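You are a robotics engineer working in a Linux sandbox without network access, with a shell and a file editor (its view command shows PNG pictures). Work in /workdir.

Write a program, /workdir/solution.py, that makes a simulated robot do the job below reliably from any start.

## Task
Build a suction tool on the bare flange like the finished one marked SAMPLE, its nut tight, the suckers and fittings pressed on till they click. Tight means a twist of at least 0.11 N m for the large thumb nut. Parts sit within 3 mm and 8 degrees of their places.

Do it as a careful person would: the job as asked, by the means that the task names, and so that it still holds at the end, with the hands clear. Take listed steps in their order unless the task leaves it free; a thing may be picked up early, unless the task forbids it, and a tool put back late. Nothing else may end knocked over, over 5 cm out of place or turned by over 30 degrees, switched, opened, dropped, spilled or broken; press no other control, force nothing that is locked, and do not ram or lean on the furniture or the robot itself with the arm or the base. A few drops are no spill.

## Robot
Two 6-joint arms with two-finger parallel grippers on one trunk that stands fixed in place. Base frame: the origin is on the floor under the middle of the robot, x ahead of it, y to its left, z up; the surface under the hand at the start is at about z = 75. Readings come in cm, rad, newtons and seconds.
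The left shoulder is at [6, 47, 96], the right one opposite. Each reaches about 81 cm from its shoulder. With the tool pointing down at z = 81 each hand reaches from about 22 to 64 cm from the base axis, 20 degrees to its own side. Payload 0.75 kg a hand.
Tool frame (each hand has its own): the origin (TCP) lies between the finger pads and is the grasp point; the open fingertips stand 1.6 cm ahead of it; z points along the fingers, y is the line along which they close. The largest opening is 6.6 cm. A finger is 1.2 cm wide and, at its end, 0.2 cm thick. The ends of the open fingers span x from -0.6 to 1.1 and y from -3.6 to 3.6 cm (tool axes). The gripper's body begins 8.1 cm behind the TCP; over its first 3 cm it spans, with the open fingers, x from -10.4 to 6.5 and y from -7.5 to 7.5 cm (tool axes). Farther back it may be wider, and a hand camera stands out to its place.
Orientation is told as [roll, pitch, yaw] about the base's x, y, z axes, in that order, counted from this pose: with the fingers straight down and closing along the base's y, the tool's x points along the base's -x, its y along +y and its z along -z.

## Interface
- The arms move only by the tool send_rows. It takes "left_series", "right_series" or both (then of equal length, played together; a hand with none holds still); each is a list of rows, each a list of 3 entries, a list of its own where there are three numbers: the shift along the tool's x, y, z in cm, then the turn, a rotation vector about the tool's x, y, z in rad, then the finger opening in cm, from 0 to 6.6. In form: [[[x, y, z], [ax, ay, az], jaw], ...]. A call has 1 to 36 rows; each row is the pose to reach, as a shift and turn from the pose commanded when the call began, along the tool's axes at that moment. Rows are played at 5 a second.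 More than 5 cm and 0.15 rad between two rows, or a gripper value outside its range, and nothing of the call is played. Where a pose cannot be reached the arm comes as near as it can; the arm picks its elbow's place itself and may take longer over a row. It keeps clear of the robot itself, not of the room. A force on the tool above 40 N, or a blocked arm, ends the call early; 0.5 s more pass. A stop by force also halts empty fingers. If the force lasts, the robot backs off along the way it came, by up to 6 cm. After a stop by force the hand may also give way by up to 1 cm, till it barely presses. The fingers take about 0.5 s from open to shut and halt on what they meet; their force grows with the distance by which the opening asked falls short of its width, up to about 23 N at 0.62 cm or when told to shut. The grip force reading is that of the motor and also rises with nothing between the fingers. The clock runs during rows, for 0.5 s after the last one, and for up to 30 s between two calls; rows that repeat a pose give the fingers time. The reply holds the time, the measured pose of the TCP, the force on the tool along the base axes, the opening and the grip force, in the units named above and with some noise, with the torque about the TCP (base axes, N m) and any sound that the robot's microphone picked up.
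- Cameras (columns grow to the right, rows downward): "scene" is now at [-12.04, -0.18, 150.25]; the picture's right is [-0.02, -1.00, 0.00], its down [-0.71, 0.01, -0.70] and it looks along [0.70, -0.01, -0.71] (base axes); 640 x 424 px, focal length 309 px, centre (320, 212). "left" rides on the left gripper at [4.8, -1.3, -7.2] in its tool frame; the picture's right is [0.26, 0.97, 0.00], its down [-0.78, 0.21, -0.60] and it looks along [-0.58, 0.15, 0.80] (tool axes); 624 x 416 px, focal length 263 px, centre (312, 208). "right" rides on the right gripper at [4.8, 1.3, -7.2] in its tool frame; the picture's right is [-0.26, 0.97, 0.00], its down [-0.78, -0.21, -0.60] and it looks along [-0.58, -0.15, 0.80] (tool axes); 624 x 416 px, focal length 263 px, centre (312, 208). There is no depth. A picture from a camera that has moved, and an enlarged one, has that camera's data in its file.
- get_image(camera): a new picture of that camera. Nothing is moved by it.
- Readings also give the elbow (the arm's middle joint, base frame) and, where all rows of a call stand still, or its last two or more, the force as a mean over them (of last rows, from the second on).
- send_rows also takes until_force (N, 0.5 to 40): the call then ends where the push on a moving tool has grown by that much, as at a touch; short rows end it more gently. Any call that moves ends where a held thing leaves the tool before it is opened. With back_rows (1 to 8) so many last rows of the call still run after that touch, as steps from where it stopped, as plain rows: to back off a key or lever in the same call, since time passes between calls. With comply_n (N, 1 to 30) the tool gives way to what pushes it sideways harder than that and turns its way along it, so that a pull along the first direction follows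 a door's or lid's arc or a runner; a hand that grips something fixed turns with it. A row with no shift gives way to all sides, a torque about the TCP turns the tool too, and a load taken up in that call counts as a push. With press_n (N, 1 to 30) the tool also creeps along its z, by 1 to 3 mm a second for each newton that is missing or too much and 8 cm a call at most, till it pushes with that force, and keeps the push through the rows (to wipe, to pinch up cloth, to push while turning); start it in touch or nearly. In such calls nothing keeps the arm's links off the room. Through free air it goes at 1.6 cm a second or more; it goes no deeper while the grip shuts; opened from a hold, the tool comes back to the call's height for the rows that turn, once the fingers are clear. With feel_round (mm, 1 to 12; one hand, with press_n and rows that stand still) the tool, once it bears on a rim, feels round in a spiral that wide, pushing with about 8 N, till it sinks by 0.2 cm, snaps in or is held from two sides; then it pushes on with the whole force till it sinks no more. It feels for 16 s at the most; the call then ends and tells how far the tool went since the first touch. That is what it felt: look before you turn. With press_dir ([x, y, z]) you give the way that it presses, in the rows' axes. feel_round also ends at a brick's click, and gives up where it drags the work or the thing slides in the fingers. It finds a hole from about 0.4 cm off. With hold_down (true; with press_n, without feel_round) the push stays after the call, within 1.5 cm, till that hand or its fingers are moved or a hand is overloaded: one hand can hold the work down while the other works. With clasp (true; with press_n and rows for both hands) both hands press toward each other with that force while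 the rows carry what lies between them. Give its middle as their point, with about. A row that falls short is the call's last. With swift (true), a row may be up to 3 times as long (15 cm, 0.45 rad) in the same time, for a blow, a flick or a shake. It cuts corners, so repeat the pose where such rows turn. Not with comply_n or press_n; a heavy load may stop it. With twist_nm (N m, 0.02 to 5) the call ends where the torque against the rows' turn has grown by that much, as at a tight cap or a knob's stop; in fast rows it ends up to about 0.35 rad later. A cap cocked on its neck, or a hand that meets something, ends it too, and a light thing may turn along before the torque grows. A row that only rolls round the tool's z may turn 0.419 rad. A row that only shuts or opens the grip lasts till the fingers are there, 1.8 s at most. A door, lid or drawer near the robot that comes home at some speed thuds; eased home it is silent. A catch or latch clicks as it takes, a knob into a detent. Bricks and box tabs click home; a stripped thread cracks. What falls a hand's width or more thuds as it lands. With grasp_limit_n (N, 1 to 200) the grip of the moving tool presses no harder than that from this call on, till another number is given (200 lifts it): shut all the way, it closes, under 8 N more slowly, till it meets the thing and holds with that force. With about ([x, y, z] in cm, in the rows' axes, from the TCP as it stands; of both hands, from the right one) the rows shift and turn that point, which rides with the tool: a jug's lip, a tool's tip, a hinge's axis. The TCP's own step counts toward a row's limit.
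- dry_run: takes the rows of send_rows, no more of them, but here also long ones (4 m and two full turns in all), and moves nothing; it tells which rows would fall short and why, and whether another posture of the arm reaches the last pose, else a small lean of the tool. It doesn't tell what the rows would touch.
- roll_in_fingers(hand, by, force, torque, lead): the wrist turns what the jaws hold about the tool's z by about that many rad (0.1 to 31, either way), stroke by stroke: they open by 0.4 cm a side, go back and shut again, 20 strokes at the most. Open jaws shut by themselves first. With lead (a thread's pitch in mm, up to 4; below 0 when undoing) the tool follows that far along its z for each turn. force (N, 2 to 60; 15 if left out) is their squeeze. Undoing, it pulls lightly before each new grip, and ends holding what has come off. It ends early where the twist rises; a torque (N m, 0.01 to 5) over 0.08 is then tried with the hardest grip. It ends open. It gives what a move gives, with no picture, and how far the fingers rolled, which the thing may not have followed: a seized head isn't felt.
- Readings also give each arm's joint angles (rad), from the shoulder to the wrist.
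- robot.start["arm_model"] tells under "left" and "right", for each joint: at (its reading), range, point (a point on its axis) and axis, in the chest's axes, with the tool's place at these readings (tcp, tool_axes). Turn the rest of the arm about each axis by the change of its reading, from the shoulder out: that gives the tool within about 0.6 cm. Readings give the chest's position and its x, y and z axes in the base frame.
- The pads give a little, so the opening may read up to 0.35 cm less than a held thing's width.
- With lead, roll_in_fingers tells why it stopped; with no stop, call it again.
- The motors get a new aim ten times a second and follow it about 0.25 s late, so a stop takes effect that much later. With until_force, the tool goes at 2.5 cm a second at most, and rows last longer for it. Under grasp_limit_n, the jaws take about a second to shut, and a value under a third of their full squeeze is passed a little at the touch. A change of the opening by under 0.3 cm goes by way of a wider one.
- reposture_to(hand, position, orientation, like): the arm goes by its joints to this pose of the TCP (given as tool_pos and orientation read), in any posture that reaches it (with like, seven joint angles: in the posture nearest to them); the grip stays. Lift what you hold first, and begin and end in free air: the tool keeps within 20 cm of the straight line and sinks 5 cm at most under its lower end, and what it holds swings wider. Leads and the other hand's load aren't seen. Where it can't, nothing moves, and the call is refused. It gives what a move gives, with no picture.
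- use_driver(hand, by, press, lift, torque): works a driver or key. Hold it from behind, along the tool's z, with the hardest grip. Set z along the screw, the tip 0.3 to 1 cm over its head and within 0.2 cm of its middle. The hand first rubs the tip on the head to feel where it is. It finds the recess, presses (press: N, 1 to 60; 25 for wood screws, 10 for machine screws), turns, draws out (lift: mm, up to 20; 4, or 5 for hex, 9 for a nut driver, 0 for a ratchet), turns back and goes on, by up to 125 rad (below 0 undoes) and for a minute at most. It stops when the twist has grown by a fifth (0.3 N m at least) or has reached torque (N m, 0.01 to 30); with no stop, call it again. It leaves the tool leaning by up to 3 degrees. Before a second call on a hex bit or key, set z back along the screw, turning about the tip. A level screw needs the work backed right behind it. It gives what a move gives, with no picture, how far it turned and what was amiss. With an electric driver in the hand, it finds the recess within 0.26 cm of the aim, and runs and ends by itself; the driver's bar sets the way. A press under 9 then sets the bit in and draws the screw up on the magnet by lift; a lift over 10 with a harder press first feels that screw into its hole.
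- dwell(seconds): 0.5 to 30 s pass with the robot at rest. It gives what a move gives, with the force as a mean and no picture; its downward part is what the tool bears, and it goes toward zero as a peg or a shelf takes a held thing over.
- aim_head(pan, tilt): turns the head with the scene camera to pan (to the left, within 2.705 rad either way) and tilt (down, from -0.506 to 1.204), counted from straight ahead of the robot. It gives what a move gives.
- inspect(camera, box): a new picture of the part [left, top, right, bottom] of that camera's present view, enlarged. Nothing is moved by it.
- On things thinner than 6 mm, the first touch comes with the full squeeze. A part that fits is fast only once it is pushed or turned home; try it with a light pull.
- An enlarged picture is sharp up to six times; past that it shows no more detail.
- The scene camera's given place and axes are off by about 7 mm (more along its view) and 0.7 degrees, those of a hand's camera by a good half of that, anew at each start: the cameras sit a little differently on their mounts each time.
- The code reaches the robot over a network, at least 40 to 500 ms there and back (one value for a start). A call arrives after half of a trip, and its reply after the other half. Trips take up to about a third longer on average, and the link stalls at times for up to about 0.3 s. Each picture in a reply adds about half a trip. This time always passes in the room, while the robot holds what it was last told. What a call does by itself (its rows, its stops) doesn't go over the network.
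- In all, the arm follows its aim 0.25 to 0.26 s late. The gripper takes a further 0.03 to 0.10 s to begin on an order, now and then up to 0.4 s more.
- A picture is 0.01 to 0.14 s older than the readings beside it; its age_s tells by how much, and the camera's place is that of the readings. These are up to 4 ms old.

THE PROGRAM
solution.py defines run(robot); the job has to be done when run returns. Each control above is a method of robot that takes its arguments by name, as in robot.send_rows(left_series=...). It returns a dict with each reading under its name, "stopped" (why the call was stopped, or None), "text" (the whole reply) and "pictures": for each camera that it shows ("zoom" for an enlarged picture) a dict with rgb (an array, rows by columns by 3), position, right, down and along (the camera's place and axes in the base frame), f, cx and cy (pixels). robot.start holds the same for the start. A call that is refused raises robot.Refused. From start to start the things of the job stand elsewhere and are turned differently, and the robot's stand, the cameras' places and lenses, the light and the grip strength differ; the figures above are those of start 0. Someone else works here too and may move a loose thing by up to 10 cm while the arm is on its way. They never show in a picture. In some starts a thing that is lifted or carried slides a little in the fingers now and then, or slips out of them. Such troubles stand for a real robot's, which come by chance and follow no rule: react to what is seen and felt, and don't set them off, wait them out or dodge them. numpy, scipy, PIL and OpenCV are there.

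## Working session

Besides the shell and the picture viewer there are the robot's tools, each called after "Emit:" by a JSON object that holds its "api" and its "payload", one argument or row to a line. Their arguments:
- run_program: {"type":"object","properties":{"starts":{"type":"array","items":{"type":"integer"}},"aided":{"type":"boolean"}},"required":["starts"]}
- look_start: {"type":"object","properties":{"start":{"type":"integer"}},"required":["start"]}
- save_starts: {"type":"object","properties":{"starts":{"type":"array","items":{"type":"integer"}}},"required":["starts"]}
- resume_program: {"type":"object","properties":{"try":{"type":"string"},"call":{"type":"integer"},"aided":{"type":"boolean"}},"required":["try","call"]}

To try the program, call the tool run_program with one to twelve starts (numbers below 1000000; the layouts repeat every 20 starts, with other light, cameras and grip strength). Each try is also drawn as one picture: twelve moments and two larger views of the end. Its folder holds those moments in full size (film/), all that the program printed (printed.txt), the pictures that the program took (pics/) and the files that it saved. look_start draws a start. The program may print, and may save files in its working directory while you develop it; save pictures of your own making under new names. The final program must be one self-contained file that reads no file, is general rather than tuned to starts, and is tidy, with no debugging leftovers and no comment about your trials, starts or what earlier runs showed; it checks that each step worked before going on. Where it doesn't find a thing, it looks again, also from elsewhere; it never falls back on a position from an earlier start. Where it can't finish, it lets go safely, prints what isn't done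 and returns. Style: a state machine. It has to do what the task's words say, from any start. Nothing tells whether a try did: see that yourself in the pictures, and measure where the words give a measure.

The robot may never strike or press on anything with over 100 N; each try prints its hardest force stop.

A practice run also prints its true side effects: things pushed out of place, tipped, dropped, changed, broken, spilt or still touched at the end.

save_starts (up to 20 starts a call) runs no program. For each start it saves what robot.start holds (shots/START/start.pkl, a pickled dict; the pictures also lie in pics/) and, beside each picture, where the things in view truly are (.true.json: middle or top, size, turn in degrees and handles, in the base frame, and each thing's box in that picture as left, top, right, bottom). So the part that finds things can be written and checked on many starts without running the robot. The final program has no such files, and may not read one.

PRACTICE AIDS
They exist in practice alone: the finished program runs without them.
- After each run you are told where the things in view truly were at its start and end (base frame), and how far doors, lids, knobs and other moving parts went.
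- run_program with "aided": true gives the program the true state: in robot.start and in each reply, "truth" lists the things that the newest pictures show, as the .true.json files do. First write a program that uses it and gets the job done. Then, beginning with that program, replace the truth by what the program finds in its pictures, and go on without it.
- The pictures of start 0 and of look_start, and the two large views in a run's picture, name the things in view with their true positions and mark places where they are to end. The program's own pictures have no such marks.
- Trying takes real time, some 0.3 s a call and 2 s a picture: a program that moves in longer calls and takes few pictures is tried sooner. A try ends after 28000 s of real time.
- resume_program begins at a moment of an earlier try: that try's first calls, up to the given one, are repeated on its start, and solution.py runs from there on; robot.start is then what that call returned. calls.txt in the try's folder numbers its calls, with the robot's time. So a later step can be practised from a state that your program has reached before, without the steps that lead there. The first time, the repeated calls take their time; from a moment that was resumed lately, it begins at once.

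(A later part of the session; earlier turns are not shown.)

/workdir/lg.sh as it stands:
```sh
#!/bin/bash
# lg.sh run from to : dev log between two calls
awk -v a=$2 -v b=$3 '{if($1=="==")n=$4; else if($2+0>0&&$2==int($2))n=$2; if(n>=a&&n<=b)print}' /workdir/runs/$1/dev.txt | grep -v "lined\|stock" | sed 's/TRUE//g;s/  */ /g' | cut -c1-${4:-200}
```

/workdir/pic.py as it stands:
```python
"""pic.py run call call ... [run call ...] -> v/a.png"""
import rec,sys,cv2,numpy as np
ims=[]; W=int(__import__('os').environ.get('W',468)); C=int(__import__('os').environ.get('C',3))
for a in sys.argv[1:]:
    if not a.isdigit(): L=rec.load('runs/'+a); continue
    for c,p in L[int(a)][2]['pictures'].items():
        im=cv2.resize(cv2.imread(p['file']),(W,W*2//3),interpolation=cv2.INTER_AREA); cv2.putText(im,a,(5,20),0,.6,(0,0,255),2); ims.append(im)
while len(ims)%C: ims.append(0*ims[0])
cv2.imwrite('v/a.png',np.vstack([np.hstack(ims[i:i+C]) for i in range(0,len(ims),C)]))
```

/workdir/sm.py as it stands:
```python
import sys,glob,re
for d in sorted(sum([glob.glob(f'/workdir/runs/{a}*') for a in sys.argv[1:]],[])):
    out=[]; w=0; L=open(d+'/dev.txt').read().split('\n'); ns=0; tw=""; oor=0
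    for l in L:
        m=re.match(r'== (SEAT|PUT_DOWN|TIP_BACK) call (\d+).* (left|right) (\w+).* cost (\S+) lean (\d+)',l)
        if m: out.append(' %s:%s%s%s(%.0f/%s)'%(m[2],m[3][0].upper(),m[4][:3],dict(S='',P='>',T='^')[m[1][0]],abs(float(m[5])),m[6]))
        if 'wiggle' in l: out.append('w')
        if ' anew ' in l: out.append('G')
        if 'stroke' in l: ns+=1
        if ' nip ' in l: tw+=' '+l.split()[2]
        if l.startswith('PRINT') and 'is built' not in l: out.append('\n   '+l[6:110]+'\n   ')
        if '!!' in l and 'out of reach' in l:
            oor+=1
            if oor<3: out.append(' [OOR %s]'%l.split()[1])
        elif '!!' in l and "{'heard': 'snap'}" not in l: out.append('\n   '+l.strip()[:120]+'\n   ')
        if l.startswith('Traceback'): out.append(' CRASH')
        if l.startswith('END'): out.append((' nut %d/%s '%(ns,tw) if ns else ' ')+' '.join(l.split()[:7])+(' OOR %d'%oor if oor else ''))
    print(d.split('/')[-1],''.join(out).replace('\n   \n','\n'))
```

```bash
cd /workdir && for d in runs/045*; do echo ${d#runs/}; grep " nip \|crack" $d/dev.txt | sed 's/ -\?[0-9.]*:-\?[0-9.]*//g' | cut -c1-120; done; python3 sm.py 045_start91 045_start90 | cut -c1-250
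```

```text
045_start85
    nip 414 0.2 Fz 7.1 w 2.32 [0.13] [0.20] [0.16] [0.27] [0.26]
    nip 430 0.22 Fz 8.4 w 2.34 [0.24] [0.35]
045_start86
    nip 361 0.24 Fz 8.7 w 2.37 [0.19] [0.20] [0.29] [0.28]
045_start87
    nip 371 0.2 Fz 6.5 w 2.34 [0.15] [0.07] [0.19] [0.22] [0.25]
    nip 388 0.19 Fz 7.6 w 2.34 [0.22] [0.24]
045_start88
    nip 405 0.22 Fz 5.8 w 2.38 [0.28] [0.30]
045_start90
    nip 399 0.11 Fz 6.0 w 2.32 [0.20] [0.21] [0.16] [0.12] [0.28]
    nip 433 0.17 Fz 7.7 w 2.36 [0.30] [0.24] [0.22] [0.16] [0.10]
    nip 463 0.22 Fz 8.4 w 2.36 [0.23] [0.18] [0.13] [0.25] [0.38]
045_start91
    nip 478 0.19 Fz 5.6 w 2.39 [0.24] [0.31] [0.17] [0.20] [0.17]
    nip 506 0.17 Fz 6.2 w 2.39 [0.18] [0.10] [0.18] [0.26] [0.25]
    nip 535 0.16 Fz 5.4 w 2.39 [0.15] [0.13] [0.10] [0.26] [0.22]
    nip 563 0.14 Fz 7.0 w 2.38 [0.09] [0.05] [0.11] [0.20] [0.24]
    nip 591 0.15 Fz 7.9 w 2.38 [-0.03] [0.06] [0.14] [0.26] [0.21]
045_start92
    nip 421 0.22 Fz 9.2 w 2.34 [0.23] [0.27] [0.28] [0.32]
045_start93
    nip 363 0.1 Fz 6.7 w 2.33 [0.15] [0.13] [0.13] [0.14] [0.14]
    nip 439 0.1 Fz 7.8 w 2.35 [0.13] [0.11] [0.13] [0.14] [0.13]
    nip 473 0.28 Fz 8.1 w 2.34 [0.25] [0.24] [0.40]
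045_start90  44:Rwhi>(0/1) 62:Lfla>(0/6) 81:Rhos(0/16)w 111:Rsil(0/6)w 137:Lred(1/7) 164:Lbla(1/8)w 202:Rwhi(1/0) 241:Lthu(0/7)w 476:Rsuc(0/7) 511:Lsuc(0/6)ww 554:Rsuc(0/3)w 595:Lsuc(0/2) nut 8/ 0.11 0.17 0.22 END call 635 t 840.0 real 810
045_start91  44:Rhos(2/15)w
   57 SEAT: the hose fitting cannot be made out in the fingers 0.36/112 0.36/112 0.36/111
    70:Rhos(2/15)w
   80 SEAT: the hose fitting cannot be made out in the fingers 0.35/112 0.34/111 0.34/112
    93:Rhos>(6/15) 111:Lhos(1/8) 135:Rsil(1/7)ww 173:Lthu>(0/7) 191:Rred(1/9) 220:Lbla(1/0) 253:Rwhi>(0/7) 270:Rwhi(1/1)w 304:Lthu(0/1) 605:Rsuc(0/7) 644:Lsuc(0/1)w 679:Lsuc(0/7) 713:Rsuc(0/1) nut 7/ 0.19 0.17 0.16 0.14 0.15 END call 752 t 1052.5 rea
```

```bash
cd /workdir && ./lg.sh 045_start93 250 480 230 | grep "stroke\| nut \| nip " | sed 's/z75.0 //; s/ fla / f/' ; ./lg.sh 045_start91 440 600 230 | grep " nut " | sed 's/z75.0 //; s/ fla / f/'; W=390 C=4 python3 pic.py 045_start91 57 80 045_start93 366 442
```

```text
 onflange thumb nut 0.79/92 0.73/92 [ 0.03 -0.07 0.04] [-0.41 -0.2 0. ]
 nut 283 0.71/92 6.63 thu [33.2, 13.3] z81.8 tilt0 yaw28.0 f[33.2, 13.3] tilt0 yaw-121.0
 stroke 287 False Fz 4.0 w 2.35 [0.04] [0.05] [0.05] [0.03] 2.8:0.13
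 nut 292 0.69/92 6.52 thu [33.1, 13.5] z81.7 tilt0 yaw68.0 f[33.1, 13.5] tilt0 yaw-124.0
 stroke 297 False Fz 3.8 w 2.34 2.8:0.14
 nut 302 0.74/92 6.42 thu [33.0, 13.7] z81.6 tilt0 yaw106.0 f[33.0, 13.7] tilt0 yaw-125.0
 stroke 307 False Fz 6.1 w 2.38 2.8:0.04
 nut 312 0.72/92 6.32 thu [32.8, 13.9] z81.5 tilt0 yaw143.0 f[32.8, 13.9] tilt0 yaw-129.0
 stroke 317 False Fz 4.4 w 2.38 2.8:0.13
 nut 322 0.66/88 6.19 thu [32.6, 14.1] z81.3 tilt0 yaw-177.0 f[32.6, 14.1] tilt0 yaw-132.0
 stroke 342 True Fz 5.0 w 2.33 -2.5:0.06 -2.1:0.07 -1.8:0.12 -1.4:0.08 -1.1:0.03 -0.7:0.07 -0.4:0.05 -0.0:0.15 [0.13] 0.3:0.06 0.7:0.13 1.0:0.16 [0.16]
 nip 363 0.1 Fz 6.7 w 2.33 1.1:0.15 [0.15] 1.2:0.13 [0.13] 1.3:0.15 [0.13] 1.4:0.12 [0.14] 1.5:0.15 [0.14]
 nut 368 0.65/81 6.15 thu [32.2, 14.4] z81.3 tilt0 yaw-61.0 f[32.2, 14.4] tilt0 yaw-134.0
 stroke 399 False Fz 6.0 w 2.34 -2.5:0.06 -2.1:0.07 -1.8:0.09 -1.4:0.13 -1.1:0.10 -0.7:0.07 -0.4:0.10 -0.0:0.15 [0.12] 0.3:0.11 0.7:0.15 [0.12] 1.0:0.13 1.4:0.17 [0.12] 1.7:0.15 [0.12] 2.1:0.06 2.4:0.11 2.8:0.11
 nut 404 0.65/71 6.08 thu [32.1, 14.5] z81.2 tilt0 yaw-19.0 f[32.1, 14.5] tilt0 yaw-135.0
 stroke 418 True Fz 5.9 w 2.35 -2.5:0.08 -2.1:0.04 -1.8:0.05 -1.4:0.09 -1.1:0.04 -0.7:0.12 -0.4:0.09 -0.0:0.15 [0.14]
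 nip 439 0.1 Fz 7.8 w 2.35 0.1:0.17 [0.13] 0.1:0.12 [0.11] 0.2:0.13 [0.13] 0.3:0.10 [0.14] 0.4:0.14 [0.13]
 nut 444 0.61/66 6.03 thu [31.8, 14.7] z81.1 tilt0 yaw154.0 f[31.8, 14.7] tilt0 yaw-137.0
 stroke 460 True Fz 3.8 w 2.33 -2.5:0.11 -2.1:0.07 -1.8:0.05 -1.4:0.07 -1.1:0.13 -0.7:0.15 [0.13] -0.4:0.30 [0.28]
 nip 473 0.28 Fz 8.1 w 2.34 -0.3:0.25 [0.25] -0.2:0.28 [0.24] -0.1:0.46 [0.40]
 nut 483 0.60/66 5.95 thu [27.8, 4.0] z81.0 tilt0 yaw96.0 f[27.8, 4.0] tilt0 yaw177.0
 nut 511 0.64/66 5.95 thu [27.8, 4.0] z81.0 tilt0 yaw96.0 f[27.8, 4.0] tilt0 yaw176.0
 nut 540 0.64/66 5.95 thu [27.7, 4.1] z81.0 tilt0 yaw95.0 f[27.7, 4.1] tilt0 yaw176.0
 nut 568 0.61/66 5.95 thu [27.7, 4.1] z81.0 tilt0 yaw95.0 f[27.7, 4.1] tilt0 yaw176.0
```

```bash
cd /workdir && ls && cat build.sh && wc -l src/* && cat src/g_job.py
```

```text
__pycache__
build.sh
core.py
core_v1.py
dbg.py
dev.py
dev.txt
e1.py
ed.py
exp1.py
exp2.py
exp3.py
lay.py
lg.sh
lib0.py
m1.py
m2.py
m3.py
m4.py
m5.py
m6.py
mont.py
off.py
pic.py
pic2.py
pics
rec.py
resume.py
resume.txt
resume_nut.py
resume_std.py
runs
scen.py
sheet.py
shots
sm.py
sol_039.py
solution.py
src
src_v1
src_v2
src_v3
src_v4
src_v5
src_v6
start0
stub.py
suckers.pkl
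t1.py
t10.py
t11.py
t12.py
t13.py
t14.py
t15.py
t16.py
t17.py
t18.py
t19.py
t2.py
t20.py
t21.py
t22.py
t23.py
t24.py
t25.py
t26.py
t27.py
t28.py
t29.py
t3.py
t30.py
t31.py
t32.py
t33.py
t34.py
t35.py
t36.py
t37.py
t38.py
t39.py
t4.py
t40.py
t41.py
t42.py
t43.py
t44.py
t45.py
t46.py
t47.py
t48.py
t49.py
t5.py
t50.py
t51.py
t52.py
t53.py
t54.py
t55.py
t56.py
t57.py
t6.py
t7.py
t8.py
t9.py
tab.py
tags.py
tr.py
v
vis0.py
#!/bin/bash
cd /workdir; cat src/*.py > core.py
   136 src/a_geometry.py
   342 src/b_shapes.py
   208 src/c_vision.py
   200 src/d_survey.py
   336 src/e_hand.py
   262 src/f_planning.py
   670 src/g_job.py
  2154 total
# ---------------------------------------------------------------- the job

SEEN = 0.4            # the share of its edges that a thing has to show
ENTERED = 0.22        # how deep a part has to be to have found its hole or pin
TIGHT = 0.11          # the least twist on the nut, in N m
BUMP = 22             # the force, in N, that ends a move through what should be free air
PATIENCE = 120        # how many states one step may take


class State(Enum):
    SURVEY = auto()
    SEARCH = auto()
    CALIBRATE = auto()
    PLAN = auto()
    EXAMINE = auto()
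    PICK = auto()
    PUT_DOWN = auto()
    SEAT = auto()
    PRESS = auto()
    CHECK = auto()
    TIGHTEN = auto()
    INSPECT = auto()
    RECOVER = auto()
    FINISH = auto()
    END = auto()


class Job:
    """The state machine. Each state is the method of that name, and gives the next state."""

    def __init__(self, robot):
        self.robot = robot
        self.hands = [Hand(robot, side) for side in ("left", "right")]
        self.hand = self.hands[0]  # the one at work
        self.bench = Bench()
        self.transfer = None
        self.holding = False
        self.picked_at = None
        self.pending = None  # the step whose part is on the flange but not known to be home
        self.suspect = None  # the part that is to be examined
        self.setbacks = 0    # since the last pick
        self.redone = Counter()

    def run(self, state=State.SURVEY):
        spent = Counter()
        while state is not State.END:
            stage = len(self.bench.done) + self.bench.tight
            spent[stage] += 1
            if spent[stage] > PATIENCE:
                state = State.FINISH
            try:
                state = getattr(self, state.name.lower())()
            except (Setback, self.robot.Refused) as trouble:
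                print(f"{state.name}: {trouble}")
                self.setbacks += 1
                spent[stage] += 5
                state = State.RECOVER

    # states

    def survey(self):
        for hand in self.hands:
            self.withdraw(hand)
        self.robot.aim_head(pan=0, tilt=0.95)
        whole = Picture(self.robot.get_image(camera="scene")["pictures"]["scene"])
        boxes = [zoom_box(whole, lifted(rectangle(15, 18) + [x, y], BENCH), 1) for x in (30, 55) for y in (30, 0, -30)]
        survey = Survey([Picture(self.robot.inspect(camera="scene", box=box)["pictures"]["zoom"]) for box in boxes])
        bench = self.bench
        if bench.flange:
            bench.flange, bench.flange_was = None, bench.flange.frame
        if not self.holding:
            bench.sample, bench.loose = None, []
        bench.take_stock(survey)
        if not self.holding:
            bench.clutter = Relief(heights=survey.clutter())
            for thing in bench.loose:
                thing.doubtful |= self.setbacks > 0 and self.transfer is not None and thing.kind is self.transfer.thing.kind
        return State.PLAN

    def search(self):
        """Looks with the hands' cameras for what the head camera has missed: over the bench, then at the flange."""
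        bench = self.bench
        for hand in self.hands:
            self.take_turn(hand)
            side = np.sign(hand.shoulder[1])
            for x, y, heading in ((30, 8, -0.3), (44, 14, -0.4), (36, 26, 0.3), (46, 16, -2.6)):
                self.travel(hand, pose([x, side * y, 96], tool_axes(side * heading, -0.1)), OPEN)
                bench.take_stock(Survey([hand.look()]))
                if not bench.missing:
                    return State.PLAN
        if bench.flange and self.take_turn(self.nearest_hand(bench.flange)).calibrated:
            for _ in self.views_of(bench.flange.position, 11.5, 5, (0.8, -0.8, -2.3, 2.3)):
                bench.search_flange(self.sight(bench.flange, 1.2))
                if not bench.missing:
                    return State.PLAN
        bench.mirages = []
        raise Setback(f"the {bench.missing.name} is nowhere to be seen")

    def calibrate(self):
        hand = self.take_turn(next(hand for hand in self.hands if not hand.calibrated))
        flange = Thing(FLANGE, self.bench.flange.shape, self.bench.flange.frame)
        outward, sightings, mounts = hand.toward(flange.position), [], []
        for turn, lean, height, back in ((0, 0, 15, 3), (0.9, 0, 12, 0), (0, 0.45, 12, 10), (-0.9, 0, 12, 0), (0, 0, 11.5, 2)):
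            place = flange.position + height * UP - back * level(outward + turn) - 2 * level(outward)
            self.travel(hand, pose(place, tool_axes(outward + turn, lean)), OPEN, rest=2)
            if len(mounts) < 2:
                mounts.append(calibrate_camera(hand))
                hand.mount = max(mounts, key=lambda mount: mount[0])[1]
            picture = hand.look(flange.corners, 1 if sightings else 2)
            found = fit([picture], flange.shape, flange.frame, [1.2, 1.2, 0.6, 0.05, 0.05, 0.07],
                        pose(flange.position + 2 * UP))
            if found.share < SEEN:
                raise Setback("the flange is not where it was seen")
            sightings.append((hand.joints, hand.reading, inv(picture.frame) @ found.frame))
            hand.zero, offset, flange.frame = calibrate_joints(hand, sightings, flange.frame)
        hand.mount, hand.calibrated = offset @ hand.mount, True
        hand.shift_origin(self.bench.flange.position * [1, 1, 0] - flange.position * [1, 1, 0])
        return State.PLAN

    def plan(self):
        bench = self.bench
        if self.pending and bench.flange:
            return State.CHECK
        if NUT_ON in bench.done and bench.flange and not bench.tight:
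            return State.TIGHTEN
        if bench.missing:
            return State.SEARCH
        if not all(hand.calibrated for hand in self.hands):
            return State.CALIBRATE
        if not bench.next_steps:
            return State.INSPECT
        if self.holding:
            self.adopt(self.plan_for_held())
            return State.SEAT if self.transfer.step else State.PUT_DOWN
        self.suspect = next((thing for thing in bench.parts(bench.next_steps[0].kind) if thing.doubtful), None)
        if self.suspect is None:
            transfer = self.plan_work_place() or self.plan_step()
            if not transfer.thing.doubtful:
                self.adopt(transfer)
                return State.PICK
            self.suspect = transfer.thing
        return State.EXAMINE

    def examine(self):
        """Looks at a part from two sides, to see whether it is there and how it lies."""
        thing = self.suspect
        self.bench.mirages.append(thing)
        self.take_turn(self.nearest_hand(thing))
        pictures = [self.look_at(thing, 2.5) for _ in self.views_of(thing.middle, 4, 2)]
        pictures.sort(key=lambda picture: -len(picture.visible_edges(thing.shape, thing.frame)[0]))
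        share, frame = self.bench.best_rest(thing, pictures)
        others = [other for other in self.bench.loose if not other.doubtful]
        taken = any(norm(other.middle - apply(frame, thing.kind.middle)) < 1.5 for other in others)
        if taken or share < SEEN:
            return State.SURVEY
        if self.setbacks < 2:
            self.bench.mirages.remove(thing)
        thing.frame, thing.doubtful = frame, False
        return State.PLAN

    def pick(self):
        transfer, thing = self.transfer, self.transfer.thing
        hand = self.take_turn(transfer.hand)
        thing.frame = transfer.start
        self.travel(hand, shifted(drawn_back(thing.frame @ transfer.grasp, 2.2), 2.8 * UP), transfer.width + PICK_SPARE)
        self.sight(thing, 0.7)
        hand.move(drawn_back(thing.frame @ transfer.grasp, 2.2), stride=1.5, until_force=BUMP)
        self.sight(thing, 0.15)
        goal = shifted(thing.frame @ transfer.grasp, hand.SETTLE * UP)
        hand.move(drawn_back(goal, 0.6), stride=0.8, until_force=BUMP)
        hand.move(goal, stride=0.4)
        hand.line_up(apply(goal, FINGERTIP), goal, 0.15)
        held = inv(hand.frame) @ thing.frame
        transfer.grasp = inv(shifted(held, apply(held, thing.kind.grip * UP) * [0, -1, 0]))
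        hand.grip(thing.kind, transfer.width)
        self.holding, self.picked_at, self.setbacks, hand.clicked = True, thing.frame, 0, False
        self.bench.mirages = []
        if self.pending:
            return State.SEAT
        hand.rise(1.8, stride=0.6)
        self.sight_held()
        return State.PLAN

    def put_down(self):
        thing = self.transfer.thing
        self.travel(self.hand, self.goal(1.5))
        with suppress(Setback):
            self.sight_held()
        self.hand.move(self.goal(0.7), stride=1)
        self.hand.move(self.goal(-0.45), stride=0.25, push=0)
        if self.height > 0.6:
            self.bench.clutter = Relief([(thing.shape, self.transfer.end)], self.bench.clutter.heights)
            raise Setback(f"something lies under the {thing.kind.name}")
        self.release()
        thing.doubtful = not thing.upright
        if not thing.doubtful:
            self.sight(thing, 0.3)
        return State.PLAN

    def seat(self):
        step = self.transfer.step
        if not self.pending:
            self.travel(self.hand, self.goal(step.gates[0] + 2.5))
        self.sight_seat(0.6)
        for gate in step.gates:
            if self.height > gate - ENTERED and not any(self.enter(gate) for _ in range(4)):
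                raise Setback(f"the {step.kind.name} does not find its way on")
        return State.PRESS

    def press(self):
        step = self.pending = self.transfer.step
        if not step.clicks:
            self.lower_home()
        elif not self.click_home():
            self.pending = None
            raise Setback(f"the {step.kind.name} does not click home")
        elif step.kind is SUCKER:
            self.set_upright()
        self.release(push=4 if step.kind in (HOSE_FITTING, SILENCER) else 0)
        return self.completed() if step.clicks and self.hand.clicked else State.CHECK

    def check(self):
        """Sees where on the flange the last part has come to rest, and takes it again unless it is home."""
        step, flange, frame = self.pending, self.bench.flange, None
        for found in (self.find_on_flange(step) for _ in self.views_of_flange()):
            if found.share > SEEN:
                frame = found.frame
                if step.clicks:
                    break
                if step.is_seated(inv(flange.frame) @ frame):
                    return self.completed()
        if frame is None:
            self.pending = None
            return State.SURVEY
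        self.transfer = Planner(self.bench, self.hands, Thing(step.kind, step.kind.shape, frame)).in_place(step)
        return State.PICK

    def tighten(self):
        hand, flange = self.take_turn(self.nearest_hand(self.bench.flange)), self.bench.flange
        opening = NUT.width + 2

        def over_stud(height):
            axes = tool_axes(hand.toward(flange.position) + hand.ROLL)
            return tool_at(apply(flange.frame, height * UP), axes, FINGERTIP * [0.45, 0, 1])

        self.travel(hand, over_stud(STUD_TOP + 3), opening)
        self.sight(flange, 0.6)
        hand.move(over_stud(STUD_TOP + 1), stride=1)
        friction, twist, margin = hand.wrist_friction(), 0.0, 0.1
        for _ in range(18):
            hand.roll_to(-hand.ROLL)
            self.sight(flange, 0.25)
            height = self.nut_height()
            goal = over_stud(height + 0.55)
            hand.move(goal, stride=0.4)
            hand.line_up(apply(goal, FINGERTIP), goal, 0.12)
            hand.grip(NUT)
            seated = twist > TIGHT or self.run_nut_down(height - NUT_HOME[2, 3], friction)
            twist = self.nip_nut(friction, TIGHT + margin) if seated else 0.0
            hand.let_go(opening)
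            if twist > TIGHT + margin:
                hand.rise(3.5, push=0)
                self.bench.tight = True
                self.bench.rebuild()
                self.sight(flange, 0.6)
                return State.PLAN
            if twist > TIGHT:
                margin *= 0.75
        raise Setback("the nut does not get tight")

    def inspect(self):
        """Looks the finished tool over, and takes up again any step whose part isn't there or leans."""
        bench = self.bench
        self.take_turn(self.nearest_hand(bench.flange))
        sightings = {step: [] for step in bench.done if step.clicks}
        for _ in self.views_of_flange():
            picture = self.sight(bench.flange, 0.4)
            for step, fits in sightings.items():
                lean = 0.15 if step.kind is SUCKER else 0.02
                fits.append(self.fit_on_flange(picture, step, [0.06, 0.06, 0.07, lean, lean, 1e-4]))
        for step, fits in sightings.items():
            weights = [one.matched * (one.share > SEEN) for one in fits]
            lean = norm(np.average([one.frame[:2, 2] for one in fits], 0, weights)) if any(weights) else np.inf
            if lean > 0.1 + 0.03 * self.redone[step]:
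                print(f"INSPECT: the {step.name} does not look right")
                bench.done.remove(step)
                bench.rebuild()
                self.redone[step] += 1
                self.pending = step
                return State.CHECK
        return State.FINISH

    def recover(self):
        hand = self.hand
        if self.holding and (self.pending or not hand.holds or not self.comes_off()):
            self.release()
        elif not self.holding and hand.jaw == 0:
            hand.let_go(hand.opening + RELEASE_SPARE)
        if self.setbacks > 2:
            self.pending = None
        hand.rise(2, stride=0.5)
        hand.untwist()
        return State.PLAN if self.holding and self.transfer.thing is self.bench.flange else State.SURVEY

    def finish(self):
        for _ in range(3):
            with suppress(Setback, self.robot.Refused):
                if self.holding:
                    self.transfer = self.plan_put_down()
< truncated lines 431-481 >
...sfer, self.bench.flange.frame
        planner = Planner(self.bench, self.hands, transfer.thing, transfer)
        onward = planner.to_seat(transfer.step, flange) if transfer.step else planner.to_frame(transfer.end)
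        return onward if np.isfinite(onward.cost) and self.setbacks < (2 if transfer.step else 1) else self.plan_put_down()

    def plan_put_down(self):
        """Takes the held thing to a free spot, or else back to where it came from."""
        planner = Planner(self.bench, self.hands, self.transfer.thing, self.transfer)
        if self.bench.flange not in (None, planner.thing):
            transfer = planner.to_free_spot(self.hands, self.bench.flange.frame)
            if np.isfinite(transfer.cost):
                return transfer
        return planner.to_frame(self.picked_at)

    # moving

    def travel(self, hand, goal, opening=None, rest=1):
        """Takes the hand over everything on the way, and as far down to the goal as is clear.

        A load is carried low until it has to climb, so that it would not fall far.
        """
        load = self.transfer.thing if self.holding and hand is self.transfer.hand else None
        points = gripper_points(max(hand.opening, opening or 0))
        if load:
            points = np.vstack([points, apply(inv(self.transfer.grasp), np.vstack(load.shape.points))])
        elif opening:
            hand.jaw = opening
        way = np.array([hand.frame] + hand.path(hand.frame, hand.within_reach(goal), 2.0))
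        overlaps = [relief.overlap(apply_each(way, points)) for relief in (self.bench.relief(load), self.bench.clutter)]
        clear = way[:, 2, 3] + np.maximum(*overlaps)[:, -1] + 1.8
        low = hand.frame[2, 3] + 2.5
        climb = np.argmax(clear > low) - 1 if load else 0
        corners = [shifted(frame, (low - frame[2, 3]) * UP) for frame in way[[0, climb]] if climb > 0]
        for frame, height in ((corners[-1] if corners else way[0], clear.max()), (goal, clear.max()), (goal, clear[-1])):
            corners.append(shifted(frame, max(height - frame[2, 3], 0) * UP))
        hand.move(*corners, rest=rest)

    def withdraw(self, hand):
        if self.holding and hand is self.transfer.hand:
            self.travel(hand, pose([36, 24 * np.sign(hand.shoulder[1]), BENCH + 8], tool_axes(0)))
            self.transfer.thing.frame = self.held_frame
        elif norm(hand.frame[:3, 3] - hand.home[:3, 3]) > 4:
            self.travel(hand, hand.home, rest=0)

    def take_turn(self, hand):
        self.withdraw(next(other for other in self.hands if other is not hand))
        self.hand = hand
        return hand

    @property
    def held_frame(self):
        return self.transfer.hand.frame @ inv(self.transfer.grasp)

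    @property
    def height(self):
        """How far the held thing is above the end of its transfer."""
        return self.held_frame[2, 3] - self.transfer.end[2, 3]

    def askew(self, lean):
        """Whether the held part leans by more than this, or has gone down beside its seat."""
        miss = inv(self.transfer.end) @ self.held_frame
        return tilt(miss) > lean or norm(miss[:2, 3]) > 0.6 or miss[2, 3] < -0.7

    def goal(self, height):
        return shifted(self.transfer.end @ self.transfer.grasp, height * UP)

    def enter(self, gate):
        """Lines the held part up over a hole or a pin and eases it on."""
        hand = self.hand
        hand.move(self.goal(gate + 0.5), stride=1)
        self.sight_seat(0.12)
        hand.line_up(self.transfer.end[:3, 3] + gate * UP, self.goal(gate), 0.09)
        hand.rise(gate - 0.45 - self.height, stride=0.25, push=0)
        for push, radius in ((1.5, 0.2), (2.5, 0.35), (3.5, 0.5)):
            if self.has_entered(gate):
                return True
            if self.askew(0.13):
                return False
            hand.rise(-0.05, push=push)
            if self.height > gate - ENTERED:
                self.wiggle(radius)
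        return self.has_entered(gate)

    def has_entered(self, gate):
        if self.height < gate - ENTERED:
            self.sight_seat(0.15)
        return self.hand.clicked or self.height < gate - ENTERED and not self.askew(0.13)

    def wiggle(self, radius, above=0.0):
        """Rubs round with the held part, drawing the point so far above its foot over the seat."""
        turn = 0 if self.transfer.thing.kind.round else 0.15 * radius
        self.hand.wiggle(apply(self.held_frame, above * UP), apply(self.transfer.end, above * UP), radius, turn)

    def lower_home(self):
        """Lowers a loosely fitting part to its seat, pushing and rubbing where it catches."""
        for push in (0, 2, 4, 7):
            self.hand.rise(-self.height - 0.1, stride=0.3, push=push, rest=3)
            self.sight_seat(0.15)
            if self.height < 0.12:
                return
            self.wiggle(0.2, self.transfer.thing.kind.grip + 0.6)

    def click_home(self):
        """True once the part is fast: its click has been heard, or it has stood a light pull."""
        for _ in range(3):
            if not self.push_home():
                return False
            if self.hand.clicked or self.holds_fast():
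                return True
        return False

    def push_home(self):
        """Pushes harder step by step, keeping the part square on its seat. False if it gets off the seat."""
        hand, top = self.hand, self.transfer.thing.kind.grip + 0.6
        for push in (1, 5, 8, 10, 12, 15):
            if not hand.clicked:
                hand.line_up(apply(self.transfer.end, (self.height + top) * UP), self.goal(self.height), 0.12, True)
            if not hand.clicked:
                hand.rise(-self.height - 0.1, stride=0.3, push=push, rest=3)
            if hand.clicked:
                return True
            self.sight_seat(0.15)
            if self.askew(0.4 if self.height < 0.35 else 0.2):
                return False
            if self.askew(0.08):
                hand.relax()
                hand.move(self.goal(max(self.height, 0.25)), stride=0.3, push=0)
            elif self.height < 0.35 and self.fingers_bear():
                self.grip_higher()
            elif self.height > 0.4:
                self.wiggle(0.2, top)
            elif push > 11:
                break
        return True

    def set_upright(self):
        """Rights a sucker that has clicked home, since it stays at any lean that it is left with."""
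        hand = self.hand
        for _ in range(3):
            hand.relax(push=2)
            self.sight_seat(0.15)
            if not self.askew(0.05):
                return
            hand.move(self.goal(self.height), stride=0.3, push=2)
            hand.line_up(apply(self.transfer.end, 2 * SUCKER.middle), self.goal(self.height), 0.06, True)

    def holds_fast(self):
        """A light pull, under which a part that has clicked home tips the flange instead of leaving its seat."""
        hand = self.hand
        hand.clicked = True
        hand.relax()
        before = hand.frame
        hand.rise(0.3, stride=0.15, push=-2.5, rest=2)
        self.sight_seat(0.15, tipped=True)
        if self.height > 0.45:
            hand.clicked = False
        else:
            hand.move(before, stride=0.15, push=2, rest=3)
            self.sight_seat(0.15, tipped=True)
        return hand.clicked

    def comes_off(self):
        """Draws the held part off its seat, if it is on it. False if the flange comes along; it is then set down."""
        hand, transfer = self.hand, self.transfer
        while transfer.step and self.height < transfer.step.gates[0] and norm((self.held_frame - transfer.end)[:2, 3]) < 1:
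            before, height = hand.frame, self.height
            hand.rise(0.8, stride=0.2, push=-1, rest=2)
            with suppress(Setback):
                self.sight_seat(0.15, tipped=True)
            if self.height < max(height + 0.3, 0.45):
                hand.move(before, stride=0.2, push=2, rest=3)
                return False
        return True

    def fingers_bear(self):
        """Whether the fingertips are down on the work."""
        fingers = apply(self.hand.frame, gripper_points(self.hand.opening))
        return self.bench.relief(self.transfer.thing).overlap(fingers)[0] > -0.15

    def grip_higher(self):
        """Takes a part that stands in its seat anew, so that the fingertips cannot bear on the work."""
        hand, thing = self.hand, self.transfer.thing
        thing.frame, goal = self.held_frame, shifted(hand.frame, 0.35 * UP)
        hand.let_go(thing.kind.width + 0.6)
        hand.move(goal, stride=0.3)
        hand.line_up(apply(goal, FINGERTIP), goal, 0.08)
        hand.grip(thing.kind)
        self.transfer.grasp = inv(thing.frame) @ hand.frame

    def release(self, push=0.0):
        thing = self.transfer.thing
        thing.frame = self.held_frame
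        self.hand.let_go(self.transfer.width + RELEASE_SPARE, push)
        self.holding, self.pending = False, self.transfer.step
        if self.pending and thing in self.bench.loose:
            self.bench.loose.remove(thing)
        self.hand.move(drawn_back(self.hand.frame, 3), stride=0.8)

    def run_nut_down(self, gap, friction):
        """One stroke, which feels for the seat when the gap is small. True if the twist has begun to rise."""
        hand, near = self.hand, gap < 2.5 * PITCH
        hand.relax(push=5)
        while hand.rolled < hand.ROLL - 0.1:
            hand.roll_to(min(hand.rolled + 0.35, hand.ROLL) if near else hand.ROLL)
            if near and hand.twist - friction > 0.8 * TIGHT and hand.mean_twist() - friction > 0.85 * TIGHT:
                return True
        return False

    def nip_nut(self, friction, enough):
        """Turns on in small steps, pressing the flange to the bench. Gives the greatest mean twist of two steps."""
        hand, twists, greatest = self.hand, [0.0], 0.0
        hand.relax(push=9)
        while len(twists) < 6 and greatest < enough and hand.rolled < hand.ROLL + 0.1:
            hand.roll_to(hand.rolled + 0.09)
            twists.append(hand.mean_twist() - friction)
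            greatest = max(greatest, np.mean(twists[-2:]))
        return greatest

    # looking

    def look_at(self, thing, margin):
        picture = self.hand.look(thing.corners, margin)
        if self.holding:
            self.transfer.thing.frame = self.held_frame
        picture.blockers += [body for body in self.bench.bodies(thing) if norm(body[1][:3, 3] - thing.position) < 14]
        return picture

    def sight(self, thing, spread, tipped=False):
        """Measures a thing on the bench anew, whose place is known to within spread."""
        picture = self.look_at(thing, 0.3 + 2.5 * spread)
        standing = thing.kind.round and abs(thing.frame[2, 2]) > 0.9
        turn = 1e-4 if standing else 0.4 * spread if thing.kind.round else 0.02 + 0.1 * spread
        rise, lean = (0.3, 0.05) if tipped else (0.15, 0.01) if thing is self.bench.flange else (0.06, 0.004)
        for shift, turn in ((spread, turn), (0.8, 4 * turn)):
            found = fit([picture], thing.shape, thing.frame, [shift, shift, rise, lean, lean, turn])
            if found.share > SEEN and norm(found.frame[:3, 3] - thing.position) < 2.5:
                thing.frame = found.frame
                return picture
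        raise Setback(f"the {thing.kind.name} is not where it was seen")

    def sight_held(self):
        """Measures how the thing sits in the fingers."""
        thing, hand = self.transfer.thing, self.hand
        if not hand.holds:
            raise Setback(f"the {thing.kind.name} is no longer in the fingers")
        thing.frame = self.held_frame
        picture = hand.look(thing.corners, 0.8)
        axes = (thing.frame if thing.kind.round else hand.frame)[:3, :3]
        pivot, fits = pose(apply(hand.frame, FINGERTIP - thing.kind.depth * UP), axes), []
        for slide, swing in ((0.15, 0.06), (0.5, 0.2), (0.6, 0.6)):
            cant = 0.03 if hand.width == thing.kind.width else swing
            spread = [slide, 0.08, slide, cant, swing, 1e-4 if thing.kind.round else 0.03]
            fits.append(fit([picture], thing.shape, self.held_frame, spread, pivot))
            found = max(fits, key=lambda one: one.share)
            if found.share > 0.65:
                break
        if found.share < SEEN:
            raise Setback(f"the {thing.kind.name} cannot be made out in the fingers")
        self.transfer.grasp = inv(found.frame) @ hand.frame

    def sight_seat(self, spread, tipped=False):
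        """Measures both the held part and its seat."""
        transfer, step, flange = self.transfer, self.transfer.step, self.bench.flange
        self.sight_held()
        picture = self.sight(flange, spread, tipped)
        seat = flange.frame @ step.seat
        if step.carrier:
            carrier = self.fit_on_flange(picture, step.carrier, [0.04, 0.04, 0.04, 0.01, 0.01, 0.03])
            if carrier.share > SEEN:
                seat = carrier.frame @ inv(step.carrier.seat) @ step.seat
        transfer.end = min(seat @ step.kind.symmetries, key=lambda end: abs(spin(inv(end) @ transfer.end)))

    def fit_on_flange(self, picture, step, spread, height=0.0):
        flange = self.bench.flange
        others = assembly([other for other in self.bench.done if other is not step], self.bench.tight)
        picture.blockers.append((others, flange.frame))
        found = fit([picture], step.kind.shape, shifted(flange.frame @ step.seat, height * UP), spread)
        picture.blockers.pop()
        return found

    def views_of(self, place, height, back, turns=(0.8, -0.8)):
        """Takes the hand to several views of a place, one after the other."""
        for turn in turns:
            heading = self.hand.toward(place) + turn
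            self.travel(self.hand, tool_at(place + height * UP - back * level(heading), tool_axes(heading)), OPEN)
            yield

    def views_of_flange(self):
        place = self.bench.flange.position
        if norm((self.hand.frame[:3, 3] - place)[:2]) < 8:
            yield
        yield from self.views_of(place, 11.5, 5)

    def find_on_flange(self, step):
        """The best fit of this step's part at its seat or on the way there."""
        picture = self.sight(self.bench.flange, 0.4)
        spread = [0.1, 0.1, 0.25, 0.04, 0.04, 1e-4 if step.kind.round else 0.05]
        fits = [self.fit_on_flange(picture, step, spread, height) for height in (0, step.gates[-1])]
        return max(fits, key=lambda one: one.share)

    def nut_height(self):
        flange = self.bench.flange
        picture = self.hand.look(apply(flange.frame @ NUT_ON.seat, NUT.shape.corners), 1.5)
        found = self.fit_on_flange(picture, NUT_ON, [0.02, 0.02, 0.35, 0.005, 0.005, 1e-4], -0.45)
        if found.share < SEEN:
            raise Setback("the nut cannot be made out on the stud")
        return np.clip((inv(flange.frame) @ found.frame)[2, 3], NUT_HOME[2, 3], NUT_ON.seat[2, 3])


def run(robot):
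    Job(robot).run()
```

```bash
cd /workdir && sed -n 262,330p src/g_job.py; grep -n "NUT_HOME\|^PITCH" src/*.py
```

```text
                hand.rise(3.5, push=0)
                self.bench.tight = True
                self.bench.rebuild()
                self.sight(flange, 0.6)
                return State.PLAN
            if twist > TIGHT:
                margin *= 0.75
        raise Setback("the nut does not get tight")

    def inspect(self):
        """Looks the finished tool over, and takes up again any step whose part isn't there or leans."""
        bench = self.bench
        self.take_turn(self.nearest_hand(bench.flange))
        sightings = {step: [] for step in bench.done if step.clicks}
        for _ in self.views_of_flange():
            picture = self.sight(bench.flange, 0.4)
            for step, fits in sightings.items():
                lean = 0.15 if step.kind is SUCKER else 0.02
                fits.append(self.fit_on_flange(picture, step, [0.06, 0.06, 0.07, lean, lean, 1e-4]))
        for step, fits in sightings.items():
            weights = [one.matched * (one.share > SEEN) for one in fits]
            lean = norm(np.average([one.frame[:2, 2] for one in fits], 0, weights)) if any(weights) else np.inf
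            if lean > 0.1 + 0.03 * self.redone[step]:
                print(f"INSPECT: the {step.name} does not look right")
                bench.done.remove(step)
                bench.rebuild()
                self.redone[step] += 1
                self.pending = step
                return State.CHECK
        return State.FINISH

    def recover(self):
        hand = self.hand
        if self.holding and (self.pending or not hand.holds or not self.comes_off()):
            self.release()
        elif not self.holding and hand.jaw == 0:
            hand.let_go(hand.opening + RELEASE_SPARE)
        if self.setbacks > 2:
            self.pending = None
        hand.rise(2, stride=0.5)
        hand.untwist()
        return State.PLAN if self.holding and self.transfer.thing is self.bench.flange else State.SURVEY

    def finish(self):
        for _ in range(3):
            with suppress(Setback, self.robot.Refused):
                if self.holding:
                    self.transfer = self.plan_put_down()
                    self.put_down()
                for hand in self.hands:
                    self.withdraw(hand)
        left = [step.name for step in STEPS if step not in self.bench.done] + ["nut tightened"] * (not self.bench.tight)
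        print("Not done: " + ", ".join(left) if left else "The suction tool is built.")
        return State.END

    # planning

    def adopt(self, transfer):
        if not np.isfinite(transfer.cost):
            raise Setback(f"no hand can move the {transfer.thing.kind.name}")
        self.transfer = transfer

    def completed(self):
        self.bench.done.append(self.pending)
        self.bench.rebuild()
        self.pending = None
        return State.PLAN

    def nearest_hand(self, thing):
src/b_shapes.py:303:NUT_HOME = pose([0, 0, 5.95])
src/b_shapes.py:304:PITCH = 0.125
src/b_shapes.py:311:        shape.add(step.kind.shape, NUT_HOME if tight and step is NUT_ON else step.seat)
src/g_job.py:258:            seated = twist > TIGHT or self.run_nut_down(height - NUT_HOME[2, 3], friction)
src/g_job.py:666:        return np.clip((inv(flange.frame) @ found.frame)[2, 3], NUT_HOME[2, 3], NUT_ON.seat[2, 3])
```

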